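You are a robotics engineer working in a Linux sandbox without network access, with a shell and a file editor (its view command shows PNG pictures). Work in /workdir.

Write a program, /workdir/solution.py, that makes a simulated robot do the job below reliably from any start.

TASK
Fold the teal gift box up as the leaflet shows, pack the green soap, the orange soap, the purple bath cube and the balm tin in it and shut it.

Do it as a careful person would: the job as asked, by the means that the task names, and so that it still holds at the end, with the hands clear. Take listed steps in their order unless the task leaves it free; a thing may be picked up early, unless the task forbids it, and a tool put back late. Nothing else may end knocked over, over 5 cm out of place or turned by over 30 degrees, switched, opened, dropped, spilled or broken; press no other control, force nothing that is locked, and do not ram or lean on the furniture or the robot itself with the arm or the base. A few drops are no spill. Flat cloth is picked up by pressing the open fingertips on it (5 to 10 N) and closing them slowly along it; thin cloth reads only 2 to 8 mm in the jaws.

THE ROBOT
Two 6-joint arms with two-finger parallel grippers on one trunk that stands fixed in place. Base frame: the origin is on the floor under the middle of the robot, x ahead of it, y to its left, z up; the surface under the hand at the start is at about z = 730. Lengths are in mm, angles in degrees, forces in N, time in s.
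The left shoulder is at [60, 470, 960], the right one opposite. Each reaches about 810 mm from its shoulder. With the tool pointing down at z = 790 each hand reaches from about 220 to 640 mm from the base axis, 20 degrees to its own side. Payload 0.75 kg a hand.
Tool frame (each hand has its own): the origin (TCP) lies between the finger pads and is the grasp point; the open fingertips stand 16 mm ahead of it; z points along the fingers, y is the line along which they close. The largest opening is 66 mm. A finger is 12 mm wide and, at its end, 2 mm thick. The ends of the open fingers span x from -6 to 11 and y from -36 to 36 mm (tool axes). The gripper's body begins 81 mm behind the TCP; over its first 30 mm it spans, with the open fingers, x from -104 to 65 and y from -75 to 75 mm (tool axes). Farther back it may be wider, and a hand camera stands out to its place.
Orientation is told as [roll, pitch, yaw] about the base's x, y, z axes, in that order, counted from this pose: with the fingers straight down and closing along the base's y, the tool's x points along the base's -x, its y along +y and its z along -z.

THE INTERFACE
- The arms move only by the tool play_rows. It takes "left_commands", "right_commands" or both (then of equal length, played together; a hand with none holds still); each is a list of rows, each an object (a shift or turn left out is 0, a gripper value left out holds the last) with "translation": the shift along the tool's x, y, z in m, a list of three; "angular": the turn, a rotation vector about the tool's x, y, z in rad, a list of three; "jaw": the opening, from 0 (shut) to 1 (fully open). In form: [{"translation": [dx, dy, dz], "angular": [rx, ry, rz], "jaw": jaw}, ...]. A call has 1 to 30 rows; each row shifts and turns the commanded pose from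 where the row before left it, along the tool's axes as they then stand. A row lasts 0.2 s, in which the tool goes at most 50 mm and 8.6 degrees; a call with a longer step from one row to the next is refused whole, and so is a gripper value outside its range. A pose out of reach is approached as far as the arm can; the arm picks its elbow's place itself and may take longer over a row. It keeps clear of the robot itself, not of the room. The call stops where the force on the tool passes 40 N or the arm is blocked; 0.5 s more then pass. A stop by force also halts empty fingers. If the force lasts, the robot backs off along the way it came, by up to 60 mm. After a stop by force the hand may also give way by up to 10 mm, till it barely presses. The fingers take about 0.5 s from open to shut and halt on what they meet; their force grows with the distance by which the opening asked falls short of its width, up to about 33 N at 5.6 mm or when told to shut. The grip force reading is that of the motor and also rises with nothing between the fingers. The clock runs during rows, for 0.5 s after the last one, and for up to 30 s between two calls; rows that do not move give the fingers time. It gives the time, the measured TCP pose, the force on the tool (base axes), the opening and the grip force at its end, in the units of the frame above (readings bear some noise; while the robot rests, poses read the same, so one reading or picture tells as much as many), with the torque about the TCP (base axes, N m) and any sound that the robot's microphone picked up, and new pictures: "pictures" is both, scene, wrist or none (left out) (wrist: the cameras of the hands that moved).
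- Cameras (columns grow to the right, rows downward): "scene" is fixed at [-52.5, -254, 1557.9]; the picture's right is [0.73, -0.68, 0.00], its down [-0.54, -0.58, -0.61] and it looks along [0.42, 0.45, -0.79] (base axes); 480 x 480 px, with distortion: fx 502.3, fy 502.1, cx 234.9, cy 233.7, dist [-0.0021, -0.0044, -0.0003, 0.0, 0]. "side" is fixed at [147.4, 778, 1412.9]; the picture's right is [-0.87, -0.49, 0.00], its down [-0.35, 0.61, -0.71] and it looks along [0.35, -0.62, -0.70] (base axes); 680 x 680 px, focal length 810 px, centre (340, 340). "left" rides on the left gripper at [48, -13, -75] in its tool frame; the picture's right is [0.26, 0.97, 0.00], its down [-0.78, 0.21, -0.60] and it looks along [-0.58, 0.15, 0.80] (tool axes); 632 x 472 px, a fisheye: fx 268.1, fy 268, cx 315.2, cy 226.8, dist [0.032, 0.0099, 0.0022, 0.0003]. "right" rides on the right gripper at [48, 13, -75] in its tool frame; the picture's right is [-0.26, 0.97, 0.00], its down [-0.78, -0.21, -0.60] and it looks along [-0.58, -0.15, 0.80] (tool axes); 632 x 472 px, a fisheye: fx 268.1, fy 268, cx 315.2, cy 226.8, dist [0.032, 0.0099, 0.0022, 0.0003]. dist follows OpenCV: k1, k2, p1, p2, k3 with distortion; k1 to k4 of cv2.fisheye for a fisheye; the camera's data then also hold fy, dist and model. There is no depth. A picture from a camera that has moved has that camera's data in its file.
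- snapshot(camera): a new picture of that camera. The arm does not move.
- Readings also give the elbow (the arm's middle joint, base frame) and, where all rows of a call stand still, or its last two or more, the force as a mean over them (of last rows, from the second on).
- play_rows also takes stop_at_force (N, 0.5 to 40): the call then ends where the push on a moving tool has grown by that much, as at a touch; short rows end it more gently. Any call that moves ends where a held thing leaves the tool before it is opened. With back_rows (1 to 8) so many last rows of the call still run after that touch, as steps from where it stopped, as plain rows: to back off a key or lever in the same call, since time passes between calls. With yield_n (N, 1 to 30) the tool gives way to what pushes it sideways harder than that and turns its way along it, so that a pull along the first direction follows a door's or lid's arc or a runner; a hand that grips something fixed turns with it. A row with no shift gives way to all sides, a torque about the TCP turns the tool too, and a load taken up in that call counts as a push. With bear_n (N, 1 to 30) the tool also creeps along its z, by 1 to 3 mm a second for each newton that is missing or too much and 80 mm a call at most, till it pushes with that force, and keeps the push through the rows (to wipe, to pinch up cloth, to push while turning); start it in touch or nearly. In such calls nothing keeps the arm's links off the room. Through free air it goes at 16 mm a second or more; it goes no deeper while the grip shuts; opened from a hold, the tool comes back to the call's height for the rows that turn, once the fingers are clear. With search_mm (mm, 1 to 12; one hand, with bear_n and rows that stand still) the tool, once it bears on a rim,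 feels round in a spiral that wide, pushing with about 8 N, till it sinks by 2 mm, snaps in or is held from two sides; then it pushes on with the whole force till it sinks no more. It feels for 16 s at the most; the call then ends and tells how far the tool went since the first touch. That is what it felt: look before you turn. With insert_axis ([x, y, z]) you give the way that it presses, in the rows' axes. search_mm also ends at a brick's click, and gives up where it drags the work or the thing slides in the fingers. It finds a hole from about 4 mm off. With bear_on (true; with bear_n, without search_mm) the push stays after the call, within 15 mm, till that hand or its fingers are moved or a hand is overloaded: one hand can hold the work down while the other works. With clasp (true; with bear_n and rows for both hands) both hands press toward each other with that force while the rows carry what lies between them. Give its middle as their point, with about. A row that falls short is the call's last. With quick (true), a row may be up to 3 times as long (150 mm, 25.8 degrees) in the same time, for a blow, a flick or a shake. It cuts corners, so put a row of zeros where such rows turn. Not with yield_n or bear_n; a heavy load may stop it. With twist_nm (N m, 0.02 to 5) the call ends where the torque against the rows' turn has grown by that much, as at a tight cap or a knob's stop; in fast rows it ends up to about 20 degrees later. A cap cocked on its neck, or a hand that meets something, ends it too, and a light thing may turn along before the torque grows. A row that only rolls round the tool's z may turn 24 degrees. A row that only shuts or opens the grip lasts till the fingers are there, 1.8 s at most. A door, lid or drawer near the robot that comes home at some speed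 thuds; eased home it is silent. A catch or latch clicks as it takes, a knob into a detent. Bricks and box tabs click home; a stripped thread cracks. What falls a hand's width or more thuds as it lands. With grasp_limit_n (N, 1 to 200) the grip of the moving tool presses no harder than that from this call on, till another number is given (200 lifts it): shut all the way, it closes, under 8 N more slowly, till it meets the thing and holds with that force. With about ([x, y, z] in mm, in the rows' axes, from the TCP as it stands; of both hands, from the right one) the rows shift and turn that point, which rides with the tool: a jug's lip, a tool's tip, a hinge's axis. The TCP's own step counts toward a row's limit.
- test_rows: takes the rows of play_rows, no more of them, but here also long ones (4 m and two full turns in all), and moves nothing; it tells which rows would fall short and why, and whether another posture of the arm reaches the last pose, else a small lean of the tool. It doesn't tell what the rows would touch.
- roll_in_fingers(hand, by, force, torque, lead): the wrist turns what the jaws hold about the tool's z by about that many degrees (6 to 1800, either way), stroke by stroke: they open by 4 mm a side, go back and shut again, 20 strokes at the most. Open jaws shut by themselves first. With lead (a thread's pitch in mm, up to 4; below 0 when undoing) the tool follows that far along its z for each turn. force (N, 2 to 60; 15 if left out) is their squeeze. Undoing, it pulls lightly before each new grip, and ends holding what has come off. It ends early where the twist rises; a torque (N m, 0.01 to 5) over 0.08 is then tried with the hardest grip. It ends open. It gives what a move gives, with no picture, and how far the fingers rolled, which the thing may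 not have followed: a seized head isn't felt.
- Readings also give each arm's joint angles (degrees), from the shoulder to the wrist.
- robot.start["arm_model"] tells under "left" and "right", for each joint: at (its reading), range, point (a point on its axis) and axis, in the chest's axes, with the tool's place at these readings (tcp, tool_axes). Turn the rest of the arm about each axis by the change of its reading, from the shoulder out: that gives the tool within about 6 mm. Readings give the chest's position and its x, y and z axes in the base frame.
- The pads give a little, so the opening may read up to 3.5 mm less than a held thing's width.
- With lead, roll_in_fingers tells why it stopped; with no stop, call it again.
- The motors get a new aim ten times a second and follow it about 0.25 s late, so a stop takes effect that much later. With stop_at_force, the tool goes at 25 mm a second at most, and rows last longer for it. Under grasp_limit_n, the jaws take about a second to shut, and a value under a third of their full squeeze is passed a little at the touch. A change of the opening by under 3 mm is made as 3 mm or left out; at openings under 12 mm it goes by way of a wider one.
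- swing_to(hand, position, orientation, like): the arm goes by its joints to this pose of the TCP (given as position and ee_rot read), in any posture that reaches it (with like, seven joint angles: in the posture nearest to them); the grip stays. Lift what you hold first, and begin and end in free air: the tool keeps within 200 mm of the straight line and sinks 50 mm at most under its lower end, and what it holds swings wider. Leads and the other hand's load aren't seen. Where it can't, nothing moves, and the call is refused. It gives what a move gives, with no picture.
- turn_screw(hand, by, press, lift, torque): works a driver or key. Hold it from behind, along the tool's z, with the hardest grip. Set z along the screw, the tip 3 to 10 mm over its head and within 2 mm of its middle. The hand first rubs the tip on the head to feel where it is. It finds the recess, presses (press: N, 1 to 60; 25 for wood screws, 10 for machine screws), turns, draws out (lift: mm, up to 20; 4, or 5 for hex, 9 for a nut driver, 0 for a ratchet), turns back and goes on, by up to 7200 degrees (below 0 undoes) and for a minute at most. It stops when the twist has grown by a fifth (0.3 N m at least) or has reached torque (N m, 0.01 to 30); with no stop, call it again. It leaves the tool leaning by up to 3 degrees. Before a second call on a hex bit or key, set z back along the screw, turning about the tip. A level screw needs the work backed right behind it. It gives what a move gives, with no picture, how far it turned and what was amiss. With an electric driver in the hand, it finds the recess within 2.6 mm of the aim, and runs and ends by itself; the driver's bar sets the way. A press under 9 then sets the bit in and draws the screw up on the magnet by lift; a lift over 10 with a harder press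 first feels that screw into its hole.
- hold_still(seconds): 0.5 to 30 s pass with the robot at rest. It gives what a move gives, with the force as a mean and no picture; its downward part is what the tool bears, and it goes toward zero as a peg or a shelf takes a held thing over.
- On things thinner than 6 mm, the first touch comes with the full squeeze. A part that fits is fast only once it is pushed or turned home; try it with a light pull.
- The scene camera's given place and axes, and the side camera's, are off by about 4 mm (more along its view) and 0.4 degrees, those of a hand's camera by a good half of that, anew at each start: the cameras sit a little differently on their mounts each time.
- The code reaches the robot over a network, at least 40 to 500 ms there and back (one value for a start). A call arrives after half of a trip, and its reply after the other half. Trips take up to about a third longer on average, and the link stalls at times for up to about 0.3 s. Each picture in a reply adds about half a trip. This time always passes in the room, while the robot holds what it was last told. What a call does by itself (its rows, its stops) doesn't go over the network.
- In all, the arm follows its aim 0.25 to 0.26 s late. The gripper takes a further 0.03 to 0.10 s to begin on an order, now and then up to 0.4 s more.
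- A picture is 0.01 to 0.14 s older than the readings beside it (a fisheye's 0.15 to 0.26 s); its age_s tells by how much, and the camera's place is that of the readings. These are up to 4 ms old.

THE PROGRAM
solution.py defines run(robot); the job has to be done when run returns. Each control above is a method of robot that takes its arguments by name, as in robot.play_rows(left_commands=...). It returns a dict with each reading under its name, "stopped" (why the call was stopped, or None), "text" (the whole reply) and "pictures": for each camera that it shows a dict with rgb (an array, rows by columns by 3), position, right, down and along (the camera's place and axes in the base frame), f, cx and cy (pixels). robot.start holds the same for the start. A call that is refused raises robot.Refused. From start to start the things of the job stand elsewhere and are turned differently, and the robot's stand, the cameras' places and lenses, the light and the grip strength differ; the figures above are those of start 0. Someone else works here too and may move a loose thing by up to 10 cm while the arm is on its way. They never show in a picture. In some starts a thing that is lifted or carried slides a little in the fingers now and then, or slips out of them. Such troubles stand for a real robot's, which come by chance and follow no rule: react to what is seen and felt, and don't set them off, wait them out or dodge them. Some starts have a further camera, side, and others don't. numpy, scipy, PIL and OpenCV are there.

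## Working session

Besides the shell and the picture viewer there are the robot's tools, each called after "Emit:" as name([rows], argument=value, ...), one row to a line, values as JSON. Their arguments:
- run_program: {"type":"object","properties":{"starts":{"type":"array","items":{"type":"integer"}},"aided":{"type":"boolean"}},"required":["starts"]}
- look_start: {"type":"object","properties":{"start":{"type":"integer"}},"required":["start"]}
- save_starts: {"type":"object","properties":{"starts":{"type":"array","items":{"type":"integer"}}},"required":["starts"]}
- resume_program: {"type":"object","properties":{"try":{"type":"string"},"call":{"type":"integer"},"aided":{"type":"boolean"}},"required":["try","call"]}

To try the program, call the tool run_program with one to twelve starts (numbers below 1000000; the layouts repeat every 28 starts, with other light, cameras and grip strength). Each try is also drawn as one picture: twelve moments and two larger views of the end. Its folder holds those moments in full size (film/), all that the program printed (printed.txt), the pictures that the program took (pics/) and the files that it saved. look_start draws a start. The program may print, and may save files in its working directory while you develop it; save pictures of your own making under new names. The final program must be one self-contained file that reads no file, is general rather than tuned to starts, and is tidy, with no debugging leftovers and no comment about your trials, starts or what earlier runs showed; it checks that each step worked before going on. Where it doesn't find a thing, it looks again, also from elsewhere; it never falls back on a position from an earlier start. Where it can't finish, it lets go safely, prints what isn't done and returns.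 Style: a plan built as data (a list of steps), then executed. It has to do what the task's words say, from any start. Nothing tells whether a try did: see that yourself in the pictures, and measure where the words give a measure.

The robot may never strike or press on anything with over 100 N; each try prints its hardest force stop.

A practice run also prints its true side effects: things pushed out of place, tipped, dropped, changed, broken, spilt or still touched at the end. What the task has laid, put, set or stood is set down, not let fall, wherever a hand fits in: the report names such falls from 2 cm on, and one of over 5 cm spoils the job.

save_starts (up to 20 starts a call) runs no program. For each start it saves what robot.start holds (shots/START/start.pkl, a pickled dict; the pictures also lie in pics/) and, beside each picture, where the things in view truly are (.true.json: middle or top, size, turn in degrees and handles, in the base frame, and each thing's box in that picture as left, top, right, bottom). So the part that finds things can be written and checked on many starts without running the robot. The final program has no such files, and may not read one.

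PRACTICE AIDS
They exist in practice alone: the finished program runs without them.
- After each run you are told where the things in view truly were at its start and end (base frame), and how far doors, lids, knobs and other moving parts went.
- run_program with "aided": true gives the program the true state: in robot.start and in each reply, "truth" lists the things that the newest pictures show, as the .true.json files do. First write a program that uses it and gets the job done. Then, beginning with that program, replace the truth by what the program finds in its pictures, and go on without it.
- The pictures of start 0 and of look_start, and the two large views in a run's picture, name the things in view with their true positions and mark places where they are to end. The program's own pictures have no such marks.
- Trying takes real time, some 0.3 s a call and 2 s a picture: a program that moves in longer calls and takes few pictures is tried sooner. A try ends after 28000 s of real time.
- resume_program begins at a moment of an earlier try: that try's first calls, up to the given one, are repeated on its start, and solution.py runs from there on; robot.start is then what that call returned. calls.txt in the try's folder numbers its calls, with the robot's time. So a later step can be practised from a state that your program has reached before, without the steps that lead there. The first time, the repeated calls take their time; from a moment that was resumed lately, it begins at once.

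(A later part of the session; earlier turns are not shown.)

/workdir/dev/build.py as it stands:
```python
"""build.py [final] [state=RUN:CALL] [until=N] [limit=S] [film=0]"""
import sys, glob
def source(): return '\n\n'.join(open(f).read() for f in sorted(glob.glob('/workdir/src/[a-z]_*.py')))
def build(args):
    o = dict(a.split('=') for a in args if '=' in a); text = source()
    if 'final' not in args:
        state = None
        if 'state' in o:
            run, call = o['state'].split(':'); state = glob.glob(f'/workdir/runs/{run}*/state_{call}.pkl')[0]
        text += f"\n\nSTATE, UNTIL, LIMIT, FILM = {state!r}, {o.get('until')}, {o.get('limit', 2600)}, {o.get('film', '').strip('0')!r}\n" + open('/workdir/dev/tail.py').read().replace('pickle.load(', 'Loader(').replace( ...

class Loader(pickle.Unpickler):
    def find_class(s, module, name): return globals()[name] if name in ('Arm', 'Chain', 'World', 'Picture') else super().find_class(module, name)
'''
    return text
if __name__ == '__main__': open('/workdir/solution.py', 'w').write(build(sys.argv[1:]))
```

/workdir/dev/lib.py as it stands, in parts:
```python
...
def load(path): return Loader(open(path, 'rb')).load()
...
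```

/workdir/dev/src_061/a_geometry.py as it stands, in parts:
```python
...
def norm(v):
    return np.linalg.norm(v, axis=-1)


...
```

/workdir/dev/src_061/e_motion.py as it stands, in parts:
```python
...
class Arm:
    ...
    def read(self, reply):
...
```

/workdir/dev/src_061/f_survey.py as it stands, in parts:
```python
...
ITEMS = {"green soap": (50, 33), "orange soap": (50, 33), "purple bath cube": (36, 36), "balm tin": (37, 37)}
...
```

```bash
cd /workdir; cat src/i_packing.py src/f_survey.py
```

```text
# Where each item goes in the box, in the order of packing. One that the hand which takes it can't bring there
# is set down in the last slot, which both hands reach, and is moved on from there.
SLOTS = {"balm tin": (31, 34), "purple bath cube": (-31, 35), "orange soap": (31, -20), "green soap": (-31, -20)}
HANDOVER = SLOTS["green soap"]


def rim(item):
    """Points round an item's top face and their outward normals, as complex numbers."""
    length, width = ITEMS[item]
    if item == "balm tin":
        normals = np.exp(2j * np.pi * np.arange(24) / 24)
        return normals * width / 2, normals
    shares = np.linspace(-0.8, 0.8, 6)
    points = np.r_[length / 2 + 0.5j * width * shares, length / 2 * shares + 0.5j * width]
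    normals = np.repeat([1, 1j], 6)
    return np.r_[points, -points], np.r_[normals, -normals]


def fit_item(views, item, near, floor, reach=30):
    """Place and turn of an item near a point, from its colour and the edges of its top, and how well it fits."""
    half, (points, normals) = reach + 45, rim(item)
    grid = near + np.stack(np.meshgrid(*[np.arange(-half, half + 1.0)] * 2), -1)
    colours, slopes = [], []
    for view in views:
        colours.append(cv2.GaussianBlur(from_above(view, likeness(view[0], item), floor + ITEM_HEIGHT * 0.6, grid), (0, 0), 2))
        rgb = np.dstack([from_above(view, np.log(view[0].rgb[..., k] + 20), floor + ITEM_HEIGHT, grid) for k in range(3)])
        rgb = cv2.GaussianBlur(rgb, (0, 0), 1.0)
        slopes.append(np.dstack([cv2.Sobel(rgb, -1, 1, 0), cv2.Sobel(rgb, -1, 0, 1)]) / 8)
    colour, moves, best = np.mean(colours, 0), np.arange(-reach, reach + 1), (-1.0, None)

    def shifted(image, point):
        return image[np.ix_(half + round(point.imag) + moves, half + round(point.real) + moves)]

    for yaw in range(0, 1 if item == "balm tin" else 180, 3):
        score = 0
        for point, normal in zip(points * np.exp(1j * np.radians(yaw)), normals * np.exp(1j * np.radians(yaw))):
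            score = score + shifted(colour, 0.65 * point) - shifted(colour, point + 7 * normal)
            for slope in slopes:
                part = shifted(slope, point)
                score = score + np.tanh(norm(part[..., :3] * normal.real + part[..., 3:] * normal.imag) / 0.12) / len(slopes)
        if score.max() / len(points) > best[0]:
            row, column = np.unravel_index(score.argmax(), score.shape)
            best = (score.max() / len(points), vec(near[0] + moves[column], near[1] + moves[row], yaw))
    return best


def item_grip(turned, lean, behind):
    """In an item's frame, on its underside: jaws that lean about their closing line, away from where they grip."""
    along = -np.copysign(behind, lean) - 8 * sin(lean)
    return turn(Z, turned) @ shift(along, 0, 2 + 4.8 * sin(abs(lean))) @ turn(Y, lean) @ DOWN


def resting(place, floor):
    return shift(*place[:2], TABLE + floor) @ turn(Z, place[2])


def in_box(rig, place):
    return (np.abs(apply(inverse(rig.world.box()), (*place[:2], 0))[:2]) < (88, 56)).all()


def awkwardness(rig, hand, pose, opening):
    """The cost of coming down to a pose from above; infinite where the hand would meet the box or the table's things."""
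    points = apply(pose, hand_points(opening))
    gap = rig.world.gap(points)
    if gap < 2.5 or points[:len(BULK), 2].min() < TABLE + 34:
        return np.inf
    return 25 * max(0, 8 - gap) + rig.effort(hand, [shift(z=66) @ pose, shift(z=-8) @ pose], 3.5)


def slot(rig, point):
    return rig.world.box() @ shift(*point, CARD / 2)


def stopover(rig):
    """A free place on the table between the hands."""
    points = GRID[::3, ::3].reshape(-1, 2)
    room = rig.clearance[::3, ::3].ravel()
    before = apply(inverse(rig.world.box()), np.c_[points, np.zeros(len(points))])[:, 1] + 60
    cost = norm(points - (360, 0)) + 10 * (30 - room).clip(0) + 10 * (45 + before).clip(0) + 10 * (270 - points[:, 0]).clip(0)
    return resting((*points[cost.argmin()], 0), 0)


def plan_transfer(rig, item, place):
    """The hand, its grip on an item at a place, the width that it holds, and where it sets the item down with what grip."""
    length, width = ITEMS[item]
    boxed, best, least = in_box(rig, place), None, np.inf
    targets = [(slot(rig, SLOTS[item]), 0, HANDS)]
    if not boxed:
        stops = (slot(rig, HANDOVER), 220), (stopover(rig), 700)
        targets += [(stop, detour, [RIGHT]) for stop, detour in stops if norm(stop[:2, 3] - place[:2]) > 40]
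    for target, detour, hands in targets:
        for lean, hand, side, turned in product(np.arange(0.5, 38, 3), hands, (1, -1), range(0, 360, 30 if item == "balm tin" else 90)):
            held, behind = (length, 0) if turned % 180 else (width, (length - width) / 2)
            cost = detour + 6 * lean + 10 * (held - width)
            if cost < least:
                grip = item_grip(turned, side * lean, behind)
                cost += awkwardness(rig, hand, resting(place, CARD if boxed else BOARD) @ grip, held + 14)
            if cost < least:
                setting = item_grip(-90 * side, side * lean, behind)
                cost += awkwardness(rig, hand, target @ setting, held + 11)
            if cost < least:
                best, least = (hand, grip, held, target, setting), cost
    return best


def spot_item(rig, view, item, near=None, reach=30):
    """How well an item's shape fits in a hand's view, and its place; the fit is 0 where not even its colour shows."""
    clear, point = find_item([view], item, near)
    fit, place = fit_item([view], item, point, TABLE + (CARD if in_box(rig, point) else BOARD), reach)
    return fit * (clear > 0.06), place


def locate(rig, item):
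    """Finds an item, from the fixed cameras and from the right hand; one that is seen but doesn't lie flat is a last resort."""
    views, tried, best = rig.fixed_views(), [], (0.0, None)
    spots = [rig.places[item], np.median(list(rig.places.values()), 0), vec(330, 40), vec(330, -240), vec(460, -200), vec(460, 0)]
    while spots and best[0] < 0.75:
        clear, point = find_item(views, item)
        tried.append(point if clear > 0.1 and all(norm(point - other) > 40 for other in tried) else spots.pop(0))
        hover(rig, RIGHT, tried[-1] - (55, 0), 170)
        views.append(rig.view(RIGHT))
        best = max(best, spot_item(rig, views[-1], item), key=lambda found: found[0])
    if best[0] < 0.66:
        raise Failed(f"the {item} isn't found")
    rig.places[item] = best[1][:2]
    return best[1]


def take(rig, hand, item, place, grip, held):
    """Looks at an item from close by, feels for what it lies on and grips it."""
    floor = CARD if in_box(rig, place) else BOARD
    rig.travel(hand, resting(place, 66) @ grip, 100 if hand == RIGHT else rig.world.height() + 50, jaw=OPEN)
    fit, found = spot_item(rig, rig.view(hand), item, place[:2], 14)
    if fit < 0.6 or norm(found[:2] - place[:2]) > 25:
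        raise Failed(f"the {item} isn't where it was")
    period = {"balm tin": 1, "purple bath cube": 90}.get(item, 180)
    found[2] = place[2] + (found[2] - place[2] + period / 2) % period - period / 2
    rig.move(hand, resting(found, 56) @ grip, jaw=held + 14 if fit > 0.85 or floor == CARD else OPEN, grasp_limit_n=200)
    rig.settle(hand, lambda: resting(found, floor + 22) @ grip)
    rig.move(hand, resting(found, 0 if floor == BOARD else floor) @ grip, step=4, hold=2)
    felt = (rig.tip(hand) - resting(found, -2) @ grip)[2, 3]
    if felt > 16:
        raise Failed(f"a finger has landed on the {item}")
    if floor == BOARD and felt > 5:
        rig.move(hand, resting(found, BOARD) @ grip, hold=1)
    rig.stay(hand, jaw=0, hold=5, grasp_limit_n=12)
    if not 12 < rig.arms[hand].width < 56:
        raise Failed(f"the {item} isn't in the jaws")


def set_down(rig, hand, item, target, grip):
    """Carries a held item to a place, sees how it sits in the jaws, lowers it until it rests and lets go."""
    arm = rig.arms[hand]
    rig.travel(hand, shift(z=66) @ target @ grip, 72)
    if arm.width < 12:
        raise Failed(f"the {item} has slipped out")
    held = rig.tip(hand) @ inverse(grip)
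    fit, found = fit_item([rig.view(hand)], item, held[:2, 3], held[2, 3], 14)
    along = np.cross(grip[:3, 1], Z)
    slid = apply(inverse(held), (*found[:2], held[2, 3])) @ along * (fit > 0.75)
    for share in (1.0, 0.7, 0.4, 0.0):
        pose = target @ shift(*-share * slid * along) @ grip
        if np.isfinite(awkwardness(rig, hand, pose, arm.width + 11)):
            break
    rig.settle(hand, lambda: shift(z=24) @ pose, 3)
    rig.move(hand, shift(z=-1) @ pose, step=4, hold=2)
    rig.release(hand, min(OPEN, arm.width + 12))
    rig.move(hand, shift(z=66) @ pose, step=15)
    rig.release(hand, OPEN)


def pack(rig, item):
    """Takes an item, sets it down in the box or on its way there, and looks where it lies."""
    place, rig.handed_over = rig.handed_over, None
    if place is None:
        rig.park(LEFT)
        place = locate(rig, item)
    transfer = plan_transfer(rig, item, place)
    if in_box(rig, place) and (not transfer or rig.stances[item] >= 4):
        rig.packed.add(item)
        return
    if not transfer:
        raise Failed(f"neither arm can take the {item} to the box")
    hand, grip, held, target, setting = transfer
    rig.stances[item] += 1
    take(rig, hand, item, place, grip, held)
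    origin = rig.goal(hand) @ inverse(grip)
    try:
        set_down(rig, hand, item, target, setting)
    except Failed:
        if 12 < rig.arms[hand].width < 56 and rig.arms[hand].grip > 4:
            set_down(rig, hand, item, origin, grip)
        raise
    rig.world.loosen(3, 1)
    fit, found = spot_item(rig, rig.look(hand) or rig.view(hand), item, target[:2, 3], 14)
    if fit > 0.6 and norm(slot(rig, SLOTS[item])[:2, 3] - found[:2]) < 16:
        rig.packed.add(item)
    elif fit > 0.6:
        rig.handed_over = found
CELL = 4.0
GRID = np.stack(np.meshgrid(np.arange(100, 760, CELL), np.arange(-560, 760, CELL), indexing="ij"), -1)
ITEM_HEIGHT, BOARD = 18.0, 8.0
# Length and width of each thing to be packed.
ITEMS = {"green soap": (50, 33), "orange soap": (50, 33), "purple bath cube": (36, 36), "balm tin": (37, 37)}


def from_above(view, image, z, grid=GRID):
    """An image of a view (a picture and its camera's pose), laid out on a level grid; 0 outside the picture."""
    picture, camera = view
    local = apply(inverse(camera), np.dstack([grid, np.full(grid.shape[:2], z)]))
    return sample(image, picture.pixels(local)) * picture.shows(local)


def find_blank(views):
    """Place and turn of the flat blank, and how much of its outline was seen."""
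    card = np.clip(sum(from_above(view, view[0].card, TABLE) for view in views), -1, 1).astype(np.float32)
    best = (0.0, None)
    for yaw in range(-180, 180, 3):
        inside = np.zeros((151, 151), np.uint8)
        for *_, outline in PANELS.values():
            corners = np.array(outline) @ turn(Z, yaw)[:2, :2].T / CELL + 75
            cv2.fillConvexPoly(inside, corners[:, ::-1].round().astype(np.int32), 1)
        near = cv2.dilate(inside, np.ones((15, 15), np.uint8))
        score = cv2.filter2D(card, -1, (2.0 * inside - near) / near.sum(), borderType=cv2.BORDER_CONSTANT)
        if score.max() > best[0]:
            best = (score.max(), vec(*GRID.reshape(-1, 2)[score.argmax()], yaw))
    return best


def likeness(picture, item):
    """How much each pixel has of an item's colour; reds count by what they have beyond the table's wood."""
    smooth = cv2.GaussianBlur(picture.rgb, (0, 0), 0.8)
    red, green, blue = np.moveaxis(smooth / (smooth.sum(2, keepdims=True) + 30), 2, 0)
    wood = (picture.card < -0.9) & (red > blue + 0.05)
    ruddy = red - green - (np.median((red - green)[wood]) if wood.sum() > 2000 else 0.05)
    colour = {
        "green soap": np.minimum(green - red + 0.01, 1.5 * (red - blue)) / 0.09,
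        "orange soap": np.minimum(ruddy - 0.025, 2 * (green - blue) - 0.14) / 0.1 * (smooth[..., 0] > 70),
        "purple bath cube": np.minimum(blue - green - 0.01, 5 * (red - green + 0.02)) / 0.09,
        "balm tin": (ruddy - 3 * np.maximum(green - blue, 0) - 0.02) / 0.15,
    }[item]
    return np.clip(colour, 0, 1).astype(np.float32)


def find_item(views, item, near=None):
    """How clearly an item stands out at its likeliest place, near a point or within the arms' reach, and that place."""
    total = 0
    for view in views:
        colour = from_above(view, likeness(view[0], item), TABLE + BOARD + ITEM_HEIGHT / 2)
        contrast = cv2.GaussianBlur(colour, (0, 0), 3.0) - cv2.GaussianBlur(colour, (0, 0), 8.0)
        total = total + contrast - 0.5 * cv2.GaussianBlur(colour, (0, 0), 14.0)
    total = total * ((GRID[..., 0] > 215) & (norm(GRID) < 700) if near is None else norm(GRID - near) < 40)
    return total.max(), GRID.reshape(-1, 2)[total.argmax()]


def map_clearance(views, box, items):
    """For each cell, the distance to the nearest thing that stands on the table."""
    distance = norm(GRID - box[:2, 3])
    bare, odd = np.zeros(GRID.shape[:2], bool), np.zeros(GRID.shape[:2], bool)
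    for view in views:
        rgb = cv2.GaussianBlur(view[0].rgb, (0, 0), 1.0)
        warmth = from_above(view, (rgb[..., 0] - rgb[..., 2]) / (rgb[..., 0] + rgb[..., 2] + 10), TABLE)
        card = from_above(view, view[0].card, TABLE)
        ring = (card < -0.9) & (distance < 280)
        if ring.sum() > 200:
            wood = np.median(warmth[ring])
            usual = (warmth > 0.4 * wood) & (warmth < wood + 0.22)
            bare |= (card < -0.9) & usual | (card > 0.9) & (distance < 300)
            odd |= (card < -0.9) & ~usual
    blocked = (odd & ~bare & (GRID[..., 0] > 330)).astype(np.uint8)
    blocked = cv2.morphologyEx(blocked, cv2.MORPH_OPEN, np.ones((5, 5), np.uint8))
    for place in items:
        blocked[norm(GRID - place) < 62] = 1
    blocked[GRID[..., 0] < 110] = 1
    return CELL * (cv2.distanceTransform(1 - blocked, cv2.DIST_L2, 5) - cv2.distanceTransform(blocked, cv2.DIST_L2, 5))
```

```bash
cd /workdir; cat src/c_picture.py src/d_world.py
```

```text
class Picture:
    """One picture with its lens; the camera's frame has x to the right, y down and z along the view."""

    def __init__(self, data):
        self.pose = frame([data["right"], data["down"], data["along"]], data["position"])
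        self.focus = vec(data["f"], data.get("fy", data["f"]))
        self.centre = vec(data["cx"], data["cy"])
        self.fisheye = data.get("model") == "fisheye"
        dist = np.zeros(5) if data.get("dist") is None else data["dist"]
        self.radial = dist[:4] if self.fisheye else [dist[0], dist[1], dist[4], 0.0]
        self.rgb = np.asarray(data["rgb"], np.float32)
        self.bright = self.rgb.max(2)
        self.cyan = self.rgb[..., 1:].min(2) - self.rgb[..., 0]
        smooth = cv2.GaussianBlur(self.rgb, (0, 0), 0.7)
        blue_green = smooth[..., 1:].min(2)
        teal = (blue_green - smooth[..., 0]) / (blue_green + 20)
        lit = (smooth.max(2) > 0.3 * np.percentile(self.bright, 90)) | (teal > 0.27)
        # 1 on the teal card, -1 on anything else, 0 where the robot or darkness hides the view.
        self.card = np.clip((teal - 0.1) / 0.08, -1, 1) * lit

    def hide_fingers(self, mount, width):
        for sign in (1, -1):
            corners = [(x, sign * (width / 2 + y), -h) for h in (-0.5, 25, 50, 70)
                       for x in (-5.5 - 0.36 * h, 5.5 + 0.22 * h) for y in (-0.7, 3.4 + 0.42 * h)]
            outline = cv2.convexHull(self.pixels(apply(inverse(mount), corners)).astype(np.int32))
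            cv2.fillConvexPoly(self.card, outline, 0.0)

    def stretch(self, radius):
        square = np.minimum(radius * radius, 3.0)
        a, b, c, d = self.radial
        return 1 + square * (a + square * (b + square * (c + square * d)))

    def pixels(self, points):
        off = norm(points[..., :2]) + 1e-9
        radius = np.arctan2(off, points[..., 2]) if self.fisheye else off / np.maximum(points[..., 2], 1.0)
        return points[..., :2] * (radius * self.stretch(radius) / off)[..., None] * self.focus + self.centre

    def rays(self, pixels):
        flat = (pixels - self.centre) / self.focus
        seen = norm(flat) + 1e-9
        radius = seen
        for _ in range(5):
            radius = seen / self.stretch(radius)
        angle = radius if self.fisheye else np.arctan(radius)
        return np.concatenate([flat * (np.sin(angle) / seen)[..., None], np.cos(angle)[..., None]], -1)

    def shows(self, points, border=4):
        pixels = self.pixels(points)
        size = vec(*self.bright.shape[::-1])
        return (pixels > border).all(-1) & (pixels < size - border).all(-1) & (points[..., 2] > 0.15 * norm(points))


def sample(image, pixels):
    grid = pixels.reshape(-1, pixels.shape[-2], 2).astype(np.float32)
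    found = cv2.remap(image, grid[..., 0], grid[..., 1], cv2.INTER_LINEAR, borderValue=0)
    return found.reshape(pixels.shape[:-1] + image.shape[2:])


def across(picture, points, along, outward):
    """Where edge points are seen, and the edges' outward normals in the picture."""
    pixels = picture.pixels(points)
    tangent = picture.pixels(points + 0.3 * along) - pixels
    normal = tangent[:, ::-1] * (1, -1) / (norm(tangent)[:, None] + 1e-9)
    side = ((picture.pixels(points + 0.3 * outward) - pixels) * normal).sum(1)
    return pixels, normal * np.where(side < 0, -1, 1)[:, None]


def step_place(profiles, index, half):
    """Offset, in samples, of the step in each profile from the given index."""
    part = profiles[np.arange(len(profiles))[:, None], index[:, None] + np.arange(-half, half + 1)]
    rise = part[:, :1] - part[:, -1:]
    share = (part - part[:, -1:]) / np.where(np.abs(rise) < 1, 1, rise)
    return np.clip(share, 0, 1).sum(1) - 0.5 - half


def fit_mount(picture, mount, width):
    """Corrects a hand camera's place from the outline of the dark fingers; gives it with the number of matches."""
    points, along, middles = [], [], []
    for sign in (1, -1):
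        for a, b, count in (((4.8, 0, 0), (-4.8, 0, 0), 4), ((-4.8, 0, 0), (-28.1, 6.3, -66), 10),
                            ((4.8, 2.66, 0), (10.25, 13.1, -26), 8)):
            a, b = ((vec(*end) + Y * width / 2) * (1, sign, 1) for end in (a, b))
            for share in np.linspace(0.2, 0.8, count) if count == 4 else np.linspace(0.06, 0.95, count):
                points.append(a + share * (b - a))
                along.append((b - a) / norm(b - a))
                middles.append((-0.5, sign * (width / 2 + 3), -16))
    axes, given = mount[:3, :3], mount[:3, 3]
    points, along, middles, place = np.array(points), np.array(along), np.array(middles), given
    for span in (16, 12, 6, 3):
        pixels, normal = across(picture, (points - place) @ axes, along @ axes, (points - middles) @ axes)
        offsets = np.arange(-span - 2, span + 2.01, 0.5)
        bright = sample(picture.bright, pixels[:, None] + offsets[:, None] * normal[:, None])
        i = np.arange(4, len(offsets) - 4)
        score = np.where((bright[:, i - 4] < 70) & (bright[:, i + 4] > 90), bright[:, i + 1] - bright[:, i - 1], 0)
        score = score * np.exp(-0.5 * (offsets[i] / span) ** 2)
        best, found = score.argmax(1) + 4, score.max(1) > 10
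        target = pixels + normal * (offsets[best] + 0.5 * step_place(bright, best, 4))[:, None]
        for _ in range(4):
            miss, *moved = (((picture.pixels((points - place - 0.01 * way) @ axes) - target) * normal).sum(1)
                            for way in (0 * X, X, Y, Z))
            slope = (np.array(moved) - miss).T / 0.01
            weight = found / ((span / 6) ** 2 + miss ** 2)
            place = place - np.linalg.solve(slope.T @ (slope * weight[:, None]) + np.eye(3) / 6,
                                            slope.T @ (weight * miss) + (place - given) / 6)
    return frame(axes.T, place), int((found & (np.abs(miss) < 0.6)).sum())
BOX, ANGLES = slice(0, 3), slice(3, 17)
ARM = {"left": slice(17, 34), "right": slice(34, 51)}
FOUND, SURE = 0.6, 0.86  # Shares of the box's edges that a picture has to confirm: at the least, and to need no second one.
ARM_SPREAD = vec(0.8, 0.8, 1, 3, 3, 3, 2, 2, 2, 0.2, 0.2, 0.8, 0.8, 0.8, 0.25, 0.25, 0.25)


def screws(axes, points):
    """Velocity fields of turns by one degree."""
    return np.radians(np.hstack([axes, np.cross(points, axes)]))


SLIDES = np.hstack([np.zeros((3, 3)), np.eye(3)])


def lying(x, y, yaw):
    return shift(x, y, TABLE + CARD / 2) @ turn(Z, yaw)


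class World:
    """A Kalman filter over the box's place, its creases and the errors of the arms' readings.

    An arm's error consists of six joint offsets, a shift and a tilt of its foot, and a passing rest.
    """

    def __init__(self, chains):
        self.chains = chains
        self.looks, self.locked = dict.fromkeys(HANDS, 0), set()
        self.x = np.zeros(51)
        self.cov = np.diag(np.r_[15, 15, 3, np.full(14, 0.2), ARM_SPREAD, ARM_SPREAD] ** 2)

    def box(self):
        return lying(*self.x[BOX])

    def put(self, pose, mm, degrees):
        """Takes it that the box has been moved to about this pose."""
        self.x[BOX] = *pose[:2, 3], np.degrees(np.arctan2(pose[1, 0], pose[0, 0]))
        self.loosen(mm, degrees)

    def panels(self):
        return placed_panels(self.box(), self.x[ANGLES])

    def angle(self, panel):
        return self.x[2 + INDEX[panel]]

    def spread(self, panel):
        return np.sqrt(np.diag(self.cov))[2 + INDEX[panel]]

    def unsure(self):
        return [panel for panel in NAMES[1:] if self.spread(panel) > 5]

    def height(self):
        return edge_points(self.panels())[:, 2].max() - TABLE

    def crease(self, panel):
        return self.panels()[PARENT[INDEX[panel]]] @ CREASE[INDEX[panel]]

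    def gap(self, points):
        """How near points come to the card."""
        poses = self.panels()
        local = (points - poses[:, None, :3, 3]) @ poses[:, :3, :3]
        outside = (local[..., :2] @ BOUNDS[:, :, :2].transpose(0, 2, 1) + BOUNDS[:, None, :, 2]).max(2)
        return np.hypot(outside.clip(0), local[..., 2]).min()

    def expect(self, panel, angle, spread):
        if panel not in self.locked:
            i = 2 + INDEX[panel]
            self.cov[i, :] = self.cov[:, i] = 0
            self.x[i], self.cov[i, i] = angle, spread ** 2

    def lock(self, *panels):
        """Takes it that panels stand square for good."""
        for panel in panels:
            self.expect(panel, 90, 0.1)
        self.locked.update(panels)

    def attempt(self, panel, angle, spread):
        """Expects a panel at an angle, without ruling out that it stays as it is."""
        self.expect(panel, angle, max(spread, abs(angle - self.angle(panel)) / 2.5))

    def doubt(self, degrees, *panels):
        for panel in set(panels) - self.locked:
            self.cov[2 + INDEX[panel], 2 + INDEX[panel]] += degrees ** 2

    def loosen(self, mm, degrees):
        self.cov[BOX, BOX] += np.diag([mm, mm, degrees]) ** 2

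    def arm_moved(self, hand, degrees):
        keep = np.exp(-degrees / 40)
        rest = slice(ARM[hand].start + 11, ARM[hand].stop)
        self.x[rest] *= keep
        self.cov[rest, :] *= keep
        self.cov[:, rest] *= keep
        self.cov[rest, rest] += np.diag(ARM_SPREAD[11:] ** 2) * (1 - keep ** 2)

    def foot(self, hand):
        error = self.x[ARM[hand]]
        return shift(*error[6:9]) @ turn((*error[9:11], 0), about=self.chains[hand].shoulder)

    def tip(self, hand, q):
        """Where the fingertips truly are at these joint readings."""
        error = self.x[ARM[hand]]
        return displaced(self.foot(hand) @ self.chains[hand].forward(q + error[:6])[0], error[11:14], error[14:])

    def joints(self, hand, pose, q=None):
        error = self.x[ARM[hand]]
        plain = inverse(self.foot(hand)) @ displaced(pose, -error[11:14], -error[14:])
        q, miss = self.chains[hand].solve(plain, None if q is None else q + error[:6])
        return q - error[:6], miss

    def misses(self, hand, q, mount, picture, k, target, normal):
        """How far edge points lie from their targets in the picture, and how that changes with the state."""
        camera, poses = self.tip(hand, q) @ mount, self.panels()
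        points = self.edges(camera)[0][k]
        miss, *moved = (((picture.pixels(apply(inverse(camera), points + 0.05 * way)) - target) * normal).sum(1)
                        for way in (0 * X, X, Y, Z))
        gradient = (np.array(moved) - miss).T / 0.05
        creases = np.array([poses[PARENT[i]] @ CREASE[i] for i in range(1, len(NAMES))])
        tip, joints, axes = self.chains[hand].forward(q)
        wrench = np.hstack([np.cross(points, gradient), gradient])
        slopes = np.zeros((len(points), len(self.x)))
        slopes[:, BOX] = wrench @ np.vstack([SLIDES[:2], screws(Z, poses[0, :3, 3])]).T
        slopes[:, ANGLES] = wrench @ screws(creases[:, :3, 0], creases[:, :3, 3]).T * CARRIED[EDGE_OWNERS[k]]
        slopes[:, ARM[hand]] = -wrench @ np.vstack([screws(axes, joints), SLIDES, screws(np.eye(3)[:2], joints[1]),
                                                    SLIDES, screws(np.eye(3), tip[:3, 3])]).T
        return miss, slopes

    def edges(self, camera):
        """Outline points on the faces turned to the camera, with their directions and outward normals."""
        poses = self.panels()
        points, axes = edge_points(poses), poses[EDGE_OWNERS, :3, :3]
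        outward, face = np.einsum("nij,nj->ni", axes, EDGE_NORMALS), axes[:, :, 2]
        points += face * (CARD / 2 * np.sign(((camera[:3, 3] - points) * face).sum(1)))[:, None]
        return points, np.cross(face, outward), outward

    def outline(self, picture, camera):
        """The edge points in view: their numbers, pixels and normals, and whether no card lies behind them."""
        points, along, outward = self.edges(camera)
        poses, axes, eye = self.panels(), camera[:3, :3], camera[:3, 3]
        local = (points - eye) @ axes
        k = np.flatnonzero(picture.shows(local))
        pixels, normal = across(picture, local[k], along[k] @ axes, outward[k] @ axes)
        inside, on, near, far = (cast(poses, eye, picture.rays(pixels + off * normal) @ axes.T) for off in (-3, 0, 3, 6))
        distance, behind = norm(local[k]), np.minimum(near, far).min(0)
        faced = inside.argmin(0) == EDGE_OWNERS[k]
        keep = (on.min(0) > distance - 4) & np.isfinite(inside.min(0)) & (np.isinf(behind) | faced & (behind > distance + 8))
        return k[keep], pixels[keep], normal[keep], np.isinf(behind[keep])

    def match(self, picture, camera, span):
        """Edge points that the picture shows within span pixels, their places there, and the points that it should show."""
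        k, pixels, normal, free = self.outline(picture, camera)
        if not len(k):
            return k, pixels, normal, k
        offsets = np.arange(-span - 3, span + 3.01, 0.5)
        track = pixels[:, None] + offsets[:, None] * normal[:, None]
        card, cyan = sample(picture.card, track), sample(picture.cyan, track)
        i = np.arange(6, len(offsets) - 6)
        fall = (cyan[:, i - 2] - cyan[:, i + 2]) / (np.maximum(cyan[:, i - 2], cyan[:, i + 2]).clip(0) + 15)
        inside, outside = card[:, i - 6] + card[:, i - 4], card[:, i + 6] + card[:, i + 4]
        strength = np.where(free[:, None], fall * (outside < -0.8), np.abs(fall) * (np.abs(outside) > 0.3) * (span < 9))
        score = np.where((inside > 0.8) & (strength > 0.16), np.abs(cyan[:, i - 1] - cyan[:, i + 1]), 0)
        score = score * np.exp(-0.5 * (offsets[i] / (span + 1)) ** 2)
        best, found = score.argmax(1) + 6, score.max(1) > 1
        target = pixels + normal * (offsets[best] + 0.5 * step_place(cyan, best, 3))[:, None]
        hidden = (card[:, np.abs(offsets) <= 3] == 0).any(1)
        return k[found], target[found], normal[found], k[found | free & ~hidden]

    def search_place(self, picture, camera, spread):
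        """Moves the box to where the outline of its well-known panels fits the picture best."""
        k, _, normal, free = self.outline(picture, camera)
        known = ~(CARRIED & (np.sqrt(np.diag(self.cov))[ANGLES] > 5)).any(1)[EDGE_OWNERS[k]] & free
        if known.sum() < 20:
            return
        stride = 1 + known.sum() // 150
        points, normal = self.edges(camera)[0][k[known]][::stride], normal[known][::stride]
        grid = np.stack(np.meshgrid(*[np.linspace(-2.8, 2.8, count) for count in (19, 19, 11)]), -1).reshape(-1, 3)
        moves = grid * spread
        reach = 3 + 0.35 * spread[0] * picture.focus[0] / np.median(norm(points - camera[:3, 3]))
        arms = (points[:, :2] - self.x[:2]) @ (1, 1j)
        flat = arms * np.exp(1j * np.radians(moves[:, 2:])) + ((moves[:, :2] + self.x[:2]) @ (1, 1j))[:, None]
        pixels = picture.pixels(apply(inverse(camera), np.stack(np.broadcast_arrays(flat.real, flat.imag, points[:, 2]), -1)))
        blurred = cv2.GaussianBlur(picture.card, (0, 0), reach / 2)
        score = (sample(blurred, pixels - reach * normal) - sample(blurred, pixels + reach * normal)).mean(1)
        self.x[BOX] += moves[(score - 0.012 * norm(grid) ** 2).argmax()]

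    def search_angle(self, picture, camera, panel):
        """Turns a panel to the angle at which its edges and its area fit the picture best."""
        i, mean, spread = 2 + INDEX[panel], self.angle(panel), self.spread(panel)
        angles = np.arange(np.clip(mean - 3 * spread, -12, 120), np.clip(mean + 3 * spread, 3, 135), 3.0)
        pixels = np.stack(np.meshgrid(*[np.arange(4, size, 7) for size in picture.card.shape[::-1]]), -1).reshape(-1, 2)
        card, rays = picture.card[pixels[:, 1], pixels[:, 0]], picture.rays(pixels) @ camera[:3, :3].T
        moved = CARRIED[:, INDEX[panel] - 1]
        bare = (card != 0) & np.isinf(cast(self.panels(), camera[:3, 3], rays, ~moved)).all(0)
        scores = []
        for angle in angles:
            self.x[i] = angle
            k, _, _, due = self.match(picture, camera, 3)
            covered = np.isfinite(cast(self.panels(), camera[:3, 3], rays[bare], moved)).any(0)
            scores.append(2 * len(k) - len(due) + 0.25 * card[bare][covered].sum() - 2 * ((angle - mean) / spread) ** 2)
        self.x[i] = angles[np.argmax(scores)]

    def refine(self, hand, q, mount, picture, prior, spans):
        """Fits the whole state to the picture's edges; gives its covariance, the points that fit and those that should."""
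        knowledge = np.linalg.inv(self.cov)
        for span in spans:
            k, target, normal, due = self.match(picture, self.tip(hand, q) @ mount, span)
            if len(k) < 12:
                return self.cov, k[:0], due
            for _ in range(2):
                miss, slopes = self.misses(hand, q, mount, picture, k, target, normal)
                weight = 0.2 / (max(0.7, span / 4) ** 2 + miss ** 2)
                total = knowledge + slopes.T @ (slopes * weight[:, None])
                self.x = self.x - np.linalg.solve(total, slopes.T @ (weight * miss) + knowledge @ (self.x - prior))
        return np.linalg.inv(total), k[np.abs(miss) < 1.5], due

    def fit(self, hand, q, mount, picture):
        """Fits the state to a hand camera's picture, if the box is found in it.

        Gives the share of the box's edges that fit, and the panels that aren't where they were taken to be.
        """
        prior, camera = self.x.copy(), self.tip(hand, q) @ mount
        rough = self.looks[hand] < 3
        spread = np.sqrt(np.diag(self.cov)[BOX] + rough * vec(12, 12, 3) ** 2)
        if spread[:2].max() > 2.5:
            self.search_place(picture, camera, np.maximum(spread, (spread[:2].max(), spread[:2].max(), 1)))
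        unsure = self.unsure()
        for panel in unsure + unsure[:-1]:
            self.search_angle(picture, camera, panel)
        spans = (30, 20, 12, 6, 3, 3) if rough or spread[0] > 14 else (12, 7, 4, 3, 3)
        cov, fitting, due = self.refine(hand, q, mount, picture, prior, spans)
        share = len(fitting) / max(len(due), 30)
        if share < FOUND:
            self.x = prior
            return share, []
        self.cov = cov
        fitting, due = (np.bincount(EDGE_OWNERS[k], minlength=len(NAMES)) for k in (fitting, due))
        return share, [name for name, a, b in list(zip(NAMES, fitting, due))[1:] if b >= 15 and a < 0.12 * b]

    def belief(self):
        return self.x.copy(), self.cov.copy()

    def observe(self, hand, q, mount, picture, earlier=None):
        """Takes in a picture and gives the share that fits; goes back to an earlier belief if that suits it better."""
        share, astray = self.fit(hand, q, mount, picture)
        if earlier and share < SURE:
            kept, (self.x, self.cov) = self.belief(), (part.copy() for part in earlier)
            rival = self.fit(hand, q, mount, picture)
            if rival[0] > max(share + 0.05, FOUND):
                share, astray = rival
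            else:
                self.x, self.cov = kept
        self.looks[hand] += share >= FOUND
        if hand == LEFT:
            self.doubt(30, *astray)
        return share

    def foresee(self, hand, q, mount, picture):
        """How many edge points a picture like this one would show from a posture, and the spreads that it would leave."""
        k, pixels, normal, free = self.outline(picture, self.tip(hand, q) @ mount)
        if free.sum() < 12:
            return 0, np.sqrt(np.diag(self.cov))
        clear = free & (sample(picture.card, pixels[None])[0] != 0)
        slopes = self.misses(hand, q, mount, picture, k[clear], pixels[clear], normal[clear])[1]
        return clear.sum(), np.sqrt(np.diag(np.linalg.inv(np.linalg.inv(self.cov) + 0.05 * slopes.T @ slopes)))
```

```bash
cd /workdir; cat > /tmp/scan.py <<'EOF'
exec(open('dev/lib.py').read())
import glob,pickle
for f in sorted(glob.glob('runs/0[4-9]*_start*/seen.pkl')):
    try: chains,seen=pickle.load(open(f,'rb'))
    except Exception as e: continue
    if not seen or seen[0]['call']>20: continue
    last={}; out=[]
    for s in seen:
        for n,v in s['fresh'].items():
            if isinstance(v,tuple):
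                c=np.array(v[0][:2])
                if n in last:
                    d=norm(c-last[n][0]); w=last[n][1]+' '+s['where']
                    if d>25 and not any(k in w for k in ('carry','slide','set_down','take','press_tabs','lift_a_side>inspect','make_room')) and not (n!='box' and n in ITEMS and c[1]>20): out.append((s['call'],n,int(d),last[n][1][-30:],s['where'][-30:]))
                last[n]=(c,s['where'])
    print(f[5:-9],len(seen),out)
EOF
python3 /tmp/scan.py 2>&1 | cut -c1-400 | grep -v "\[\]$"; python3 /tmp/scan.py | wc -l
```

```text
042_start0 28 [(101, 'box', 84, 'stand_up>lever>settle:866', 'stand_up>inspect:994'), (103, 'box', 36, 'stand_up>inspect:994', 'stand_up>inspect:994'), (105, 'box', 71, 'stand_up>inspect:994', 'stand_up>inspect:994'), (107, 'box', 114, 'stand_up>inspect:994', 'stand_up>inspect:994'), (109, 'box', 89, 'stand_up>inspect:994', 'inspect:994'), (111, 'box', 37, 'inspect:994', 'inspect:994'), (113, 'box
043_start1 25 [(83, 'box', 83, 'stand_up>lever>settle:870', 'stand_up>inspect:998'), (85, 'box', 36, 'stand_up>inspect:998', 'stand_up>inspect:998'), (87, 'box', 73, 'stand_up>inspect:998', 'stand_up>inspect:998'), (89, 'box', 115, 'stand_up>inspect:998', 'stand_up>inspect:998'), (91, 'box', 88, 'stand_up>inspect:998', 'inspect:998'), (93, 'box', 35, 'inspect:998', 'inspect:998'), (95, 'box', 68, 
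043_start13 163 [(168, 'box', 28, 'bend>pinch>settle:870', 'inspect:998')]
043_start3 143 [(767, 'box', 81, 'hold_front>hold>approach:1008', 'shut_lid:1637'), (767, 'orange soap', 130, 'hold_front>hold>approach:1008', 'shut_lid:1637'), (767, 'balm tin', 143, 'hold_front>hold>approach:1008', 'shut_lid:1637')]
043_start5 157 [(904, 'box', 103, 'hold_front>hold>approach:1008', 'shut_lid:1637'), (904, 'orange soap', 134, 'hold_front>hold>approach:1008', 'shut_lid:1637'), (904, 'balm tin', 174, 'hold_front>hold>approach:1008', 'shut_lid:1637')]
047_start15 31 [(129, 'box', 273, 'settle:875', ''), (131, 'box', 207, '', 'inspect:1003'), (133, 'box', 73, 'inspect:1003', 'inspect:1003'), (135, 'box', 143, 'inspect:1003', 'inspect:1003'), (137, 'box', 231, 'inspect:1003', 'inspect:1003')]
047_start17 23 [(90, 'box', 270, 'settle:875', ''), (92, 'box', 225, '', 'inspect:1003'), (94, 'box', 72, 'inspect:1003', 'inspect:1003'), (96, 'box', 136, 'inspect:1003', 'inspect:1003'), (98, 'box', 218, 'inspect:1003', 'inspect:1003')]
047_start24 35 [(26, 'box', 32, 'settle:875', ''), (28, 'box', 138, '', 'inspect:1003'), (30, 'box', 47, 'inspect:1003', 'inspect:1003'), (32, 'box', 90, 'inspect:1003', 'inspect:1003'), (34, 'box', 139, 'inspect:1003', 'inspect:1003'), (36, 'box', 323, 'inspect:1003', 'approach:1013'), (38, 'box', 231, 'approach:1013', 'approach>inspect:1003')]
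047_start25 35 [(24, 'box', 40, 'settle:875', ''), (26, 'box', 144, '', 'inspect:1003'), (28, 'box', 45, 'inspect:1003', 'inspect:1003'), (30, 'box', 90, 'inspect:1003', 'inspect:1003'), (32, 'box', 141, 'inspect:1003', 'inspect:1003'), (34, 'box', 328, 'inspect:1003', 'approach:1013'), (36, 'box', 245, 'approach:1013', 'approach>inspect:1003')]
047_start7 30 [(24, 'box', 40, 'settle:875', ''), (26, 'box', 138, '', 'inspect:1003'), (28, 'box', 35, 'inspect:1003', 'inspect:1003'), (30, 'box', 100, 'inspect:1003', 'inspect:1003'), (32, 'box', 148, 'inspect:1003', 'inspect:1003'), (34, 'box', 265, 'inspect:1003', 'approach:1013')]
053_start14 114 [(503, 'box', 29, 'bend>pinch>settle:903', 'inspect:1052'), (527, 'box', 26, 'bend>pinch>settle:903', 'inspect:1052')]
053_start7 156 [(787, 'box', 85, 'hold_front>hold>approach:1069', 'inspect:1052')]
053_start8 150 [(552, 'box', 28, 'raise_back>approach:1069', 'raise_back>inspect:1052')]
053_start9 149 [(683, 'box', 76, 'hold_front>hold>approach:1069', 'shut_lid:1724')]
054_start13 176 [(806, 'box', 47, '_flap>hold_front>approach:1107', 'regain>inspect:1089'), (867, 'box', 44, '_flap>hold_front>approach:1107', 'shut_lid:1791')]
054_start16 191 [(827, 'box', 34, '_flap>hold_front>approach:1107', 'shut_lid:1791'), (926, 'box', 60, '_flap>hold_front>approach:1107', 'regain>inspect:1089'), (1002, 'box', 50, '_flap>hold_front>approach:1107', 'regain>inspect:1089'), (1081, 'box', 69, '_flap>hold_front>approach:1107', 'regain>inspect:1089')]
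054_start17 135 [(674, 'box', 274, '_flap>hold_front>approach:1107', 'regain>inspect:1089')]
054_start18 145 [(700, 'box', 243, '_flap>hold_front>approach:1107', 'regain>inspect:1089')]
054_start19 166 [(124, 'box', 33, 'bend>pinch>settle:942', 'regain>inspect:1089'), (568, 'box', 26, 'bend>pinch>settle:942', 'regain>inspect:1089'), (632, 'box', 36, '_back>hold_front>approach:1107', 'raise_back>approach:1107')]
054_start20 176 [(741, 'box', 41, '_flap>hold_front>approach:1107', 'shut_lid:1791')]
054_start21 146 [(331, 'box', 27, '_front>roll_over>approach:1107', 'regain>inspect:1089')]
65
```

```bash
cd /workdir; wc -l src/*.py; cat src/z_plan.py
```

```text
  160 src/a_geometry.py
  100 src/b_blank.py
  105 src/c_picture.py
  263 src/d_world.py
  310 src/e_motion.py
   76 src/f_survey.py
  271 src/g_handling.py
  509 src/h_folding.py
  199 src/i_packing.py
   72 src/z_plan.py
 2065 total
def at_least(angle, *panels):
    return lambda rig: all(rig.world.angle(panel) >= angle and panel not in rig.world.unsure() for panel in panels)


def build_plan():
    """The steps in their order: what each is, its stroke with arguments, its check, and how many strokes it may take."""
    ears, last_ear = ("left back ear", "right back ear", "right front ear"), ("left front ear",)
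    return [
        ("find the blank", survey, (), lambda rig: rig.clearance is not None, 2),
        ("lift a side", lift_a_side, (), lambda rig: max(map(rig.world.angle, SIDES)) >= LIFTED, 12),
        *((f"stand up the {side}", stand_up, (side, 86, "sides"), at_least(81, side), 12) for side in SIDES),
        ("turn in three ears", turn_ears, (ears, -55), at_least(76, *ears), 4),
        ("turn in the last ear", turn_ears, (last_ear, 74), at_least(76, *last_ear), 4),
        ("roll the front wall over and lock it", fold_front, (), lambda rig: bool(rig.world.locked), 18),
        *((f"stand up the {wing}", stand_up, (wing, 91, "wings"), at_least(87.5, wing), 14)
          for wing in ("right lid wing", "left lid wing")),
        ("stand up the lid flap", stand_up, ("lid flap", 62, "wings"), at_least(50, "lid flap"), 12),
        ("raise the back wall", raise_back, (), at_least(25, "back wall"), 3),
        *((f"pack the {item}", pack, (item,), lambda rig, item=item: item in rig.packed, 9) for item in SLOTS),
        ("shut the lid", shut_lid, (), at_least(84, "lid", "back wall"), 7),
    ]


def let_go(rig):
    """Opens any jaws that are down at the work and lifts them clear; a hand that holds the work down goes last."""
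    for hand, arm in sorted(rig.arms.items(), key=lambda item: norm(item[1].push)):
        if rig.tip(hand)[2, 3] < TABLE + 150:
            arm.relax()
            rig.stay(hand, jaw=min(OPEN, arm.width + 18), hold=2, grasp_limit_n=200)
            rig.withdraw(hand, 25, 160)


def regain(rig):
    """After a stroke that went wrong: lets go, clears the hands away, the upper one first, and measures the box anew."""
    let_go(rig)
    for hand in sorted(HANDS, key=lambda hand: -rig.tip(hand)[2, 3]):
        rig.park(hand)
    if rig.clearance is not None:
        rig.troubled = True
        rig.world.loosen(8, 3)
        inspect(rig)


def carry_out(rig, name, stroke, arguments, done, tries):
    """Repeats a step's stroke until its check holds; tells whether it does."""
    upset = False
    for left in range(tries, -1, -1):
        try:
            if upset:
                regain(rig)
            upset = False
            if done(rig):
                return True
            if left:
                stroke(rig, *arguments)
        except (Failed, rig.robot.Refused) as trouble:
            print(f"{name}: {trouble}")
            upset = True
    return False


def execute(rig, plan):
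    for number, step in enumerate(plan):
        if not carry_out(rig, *step):
            let_go(rig)
            print("Not done:", "; ".join(name for name, *_ in plan[number:]))
            return
    print("The box is folded, packed and shut.")


def run(robot):
    execute(Rig(robot), build_plan())
```

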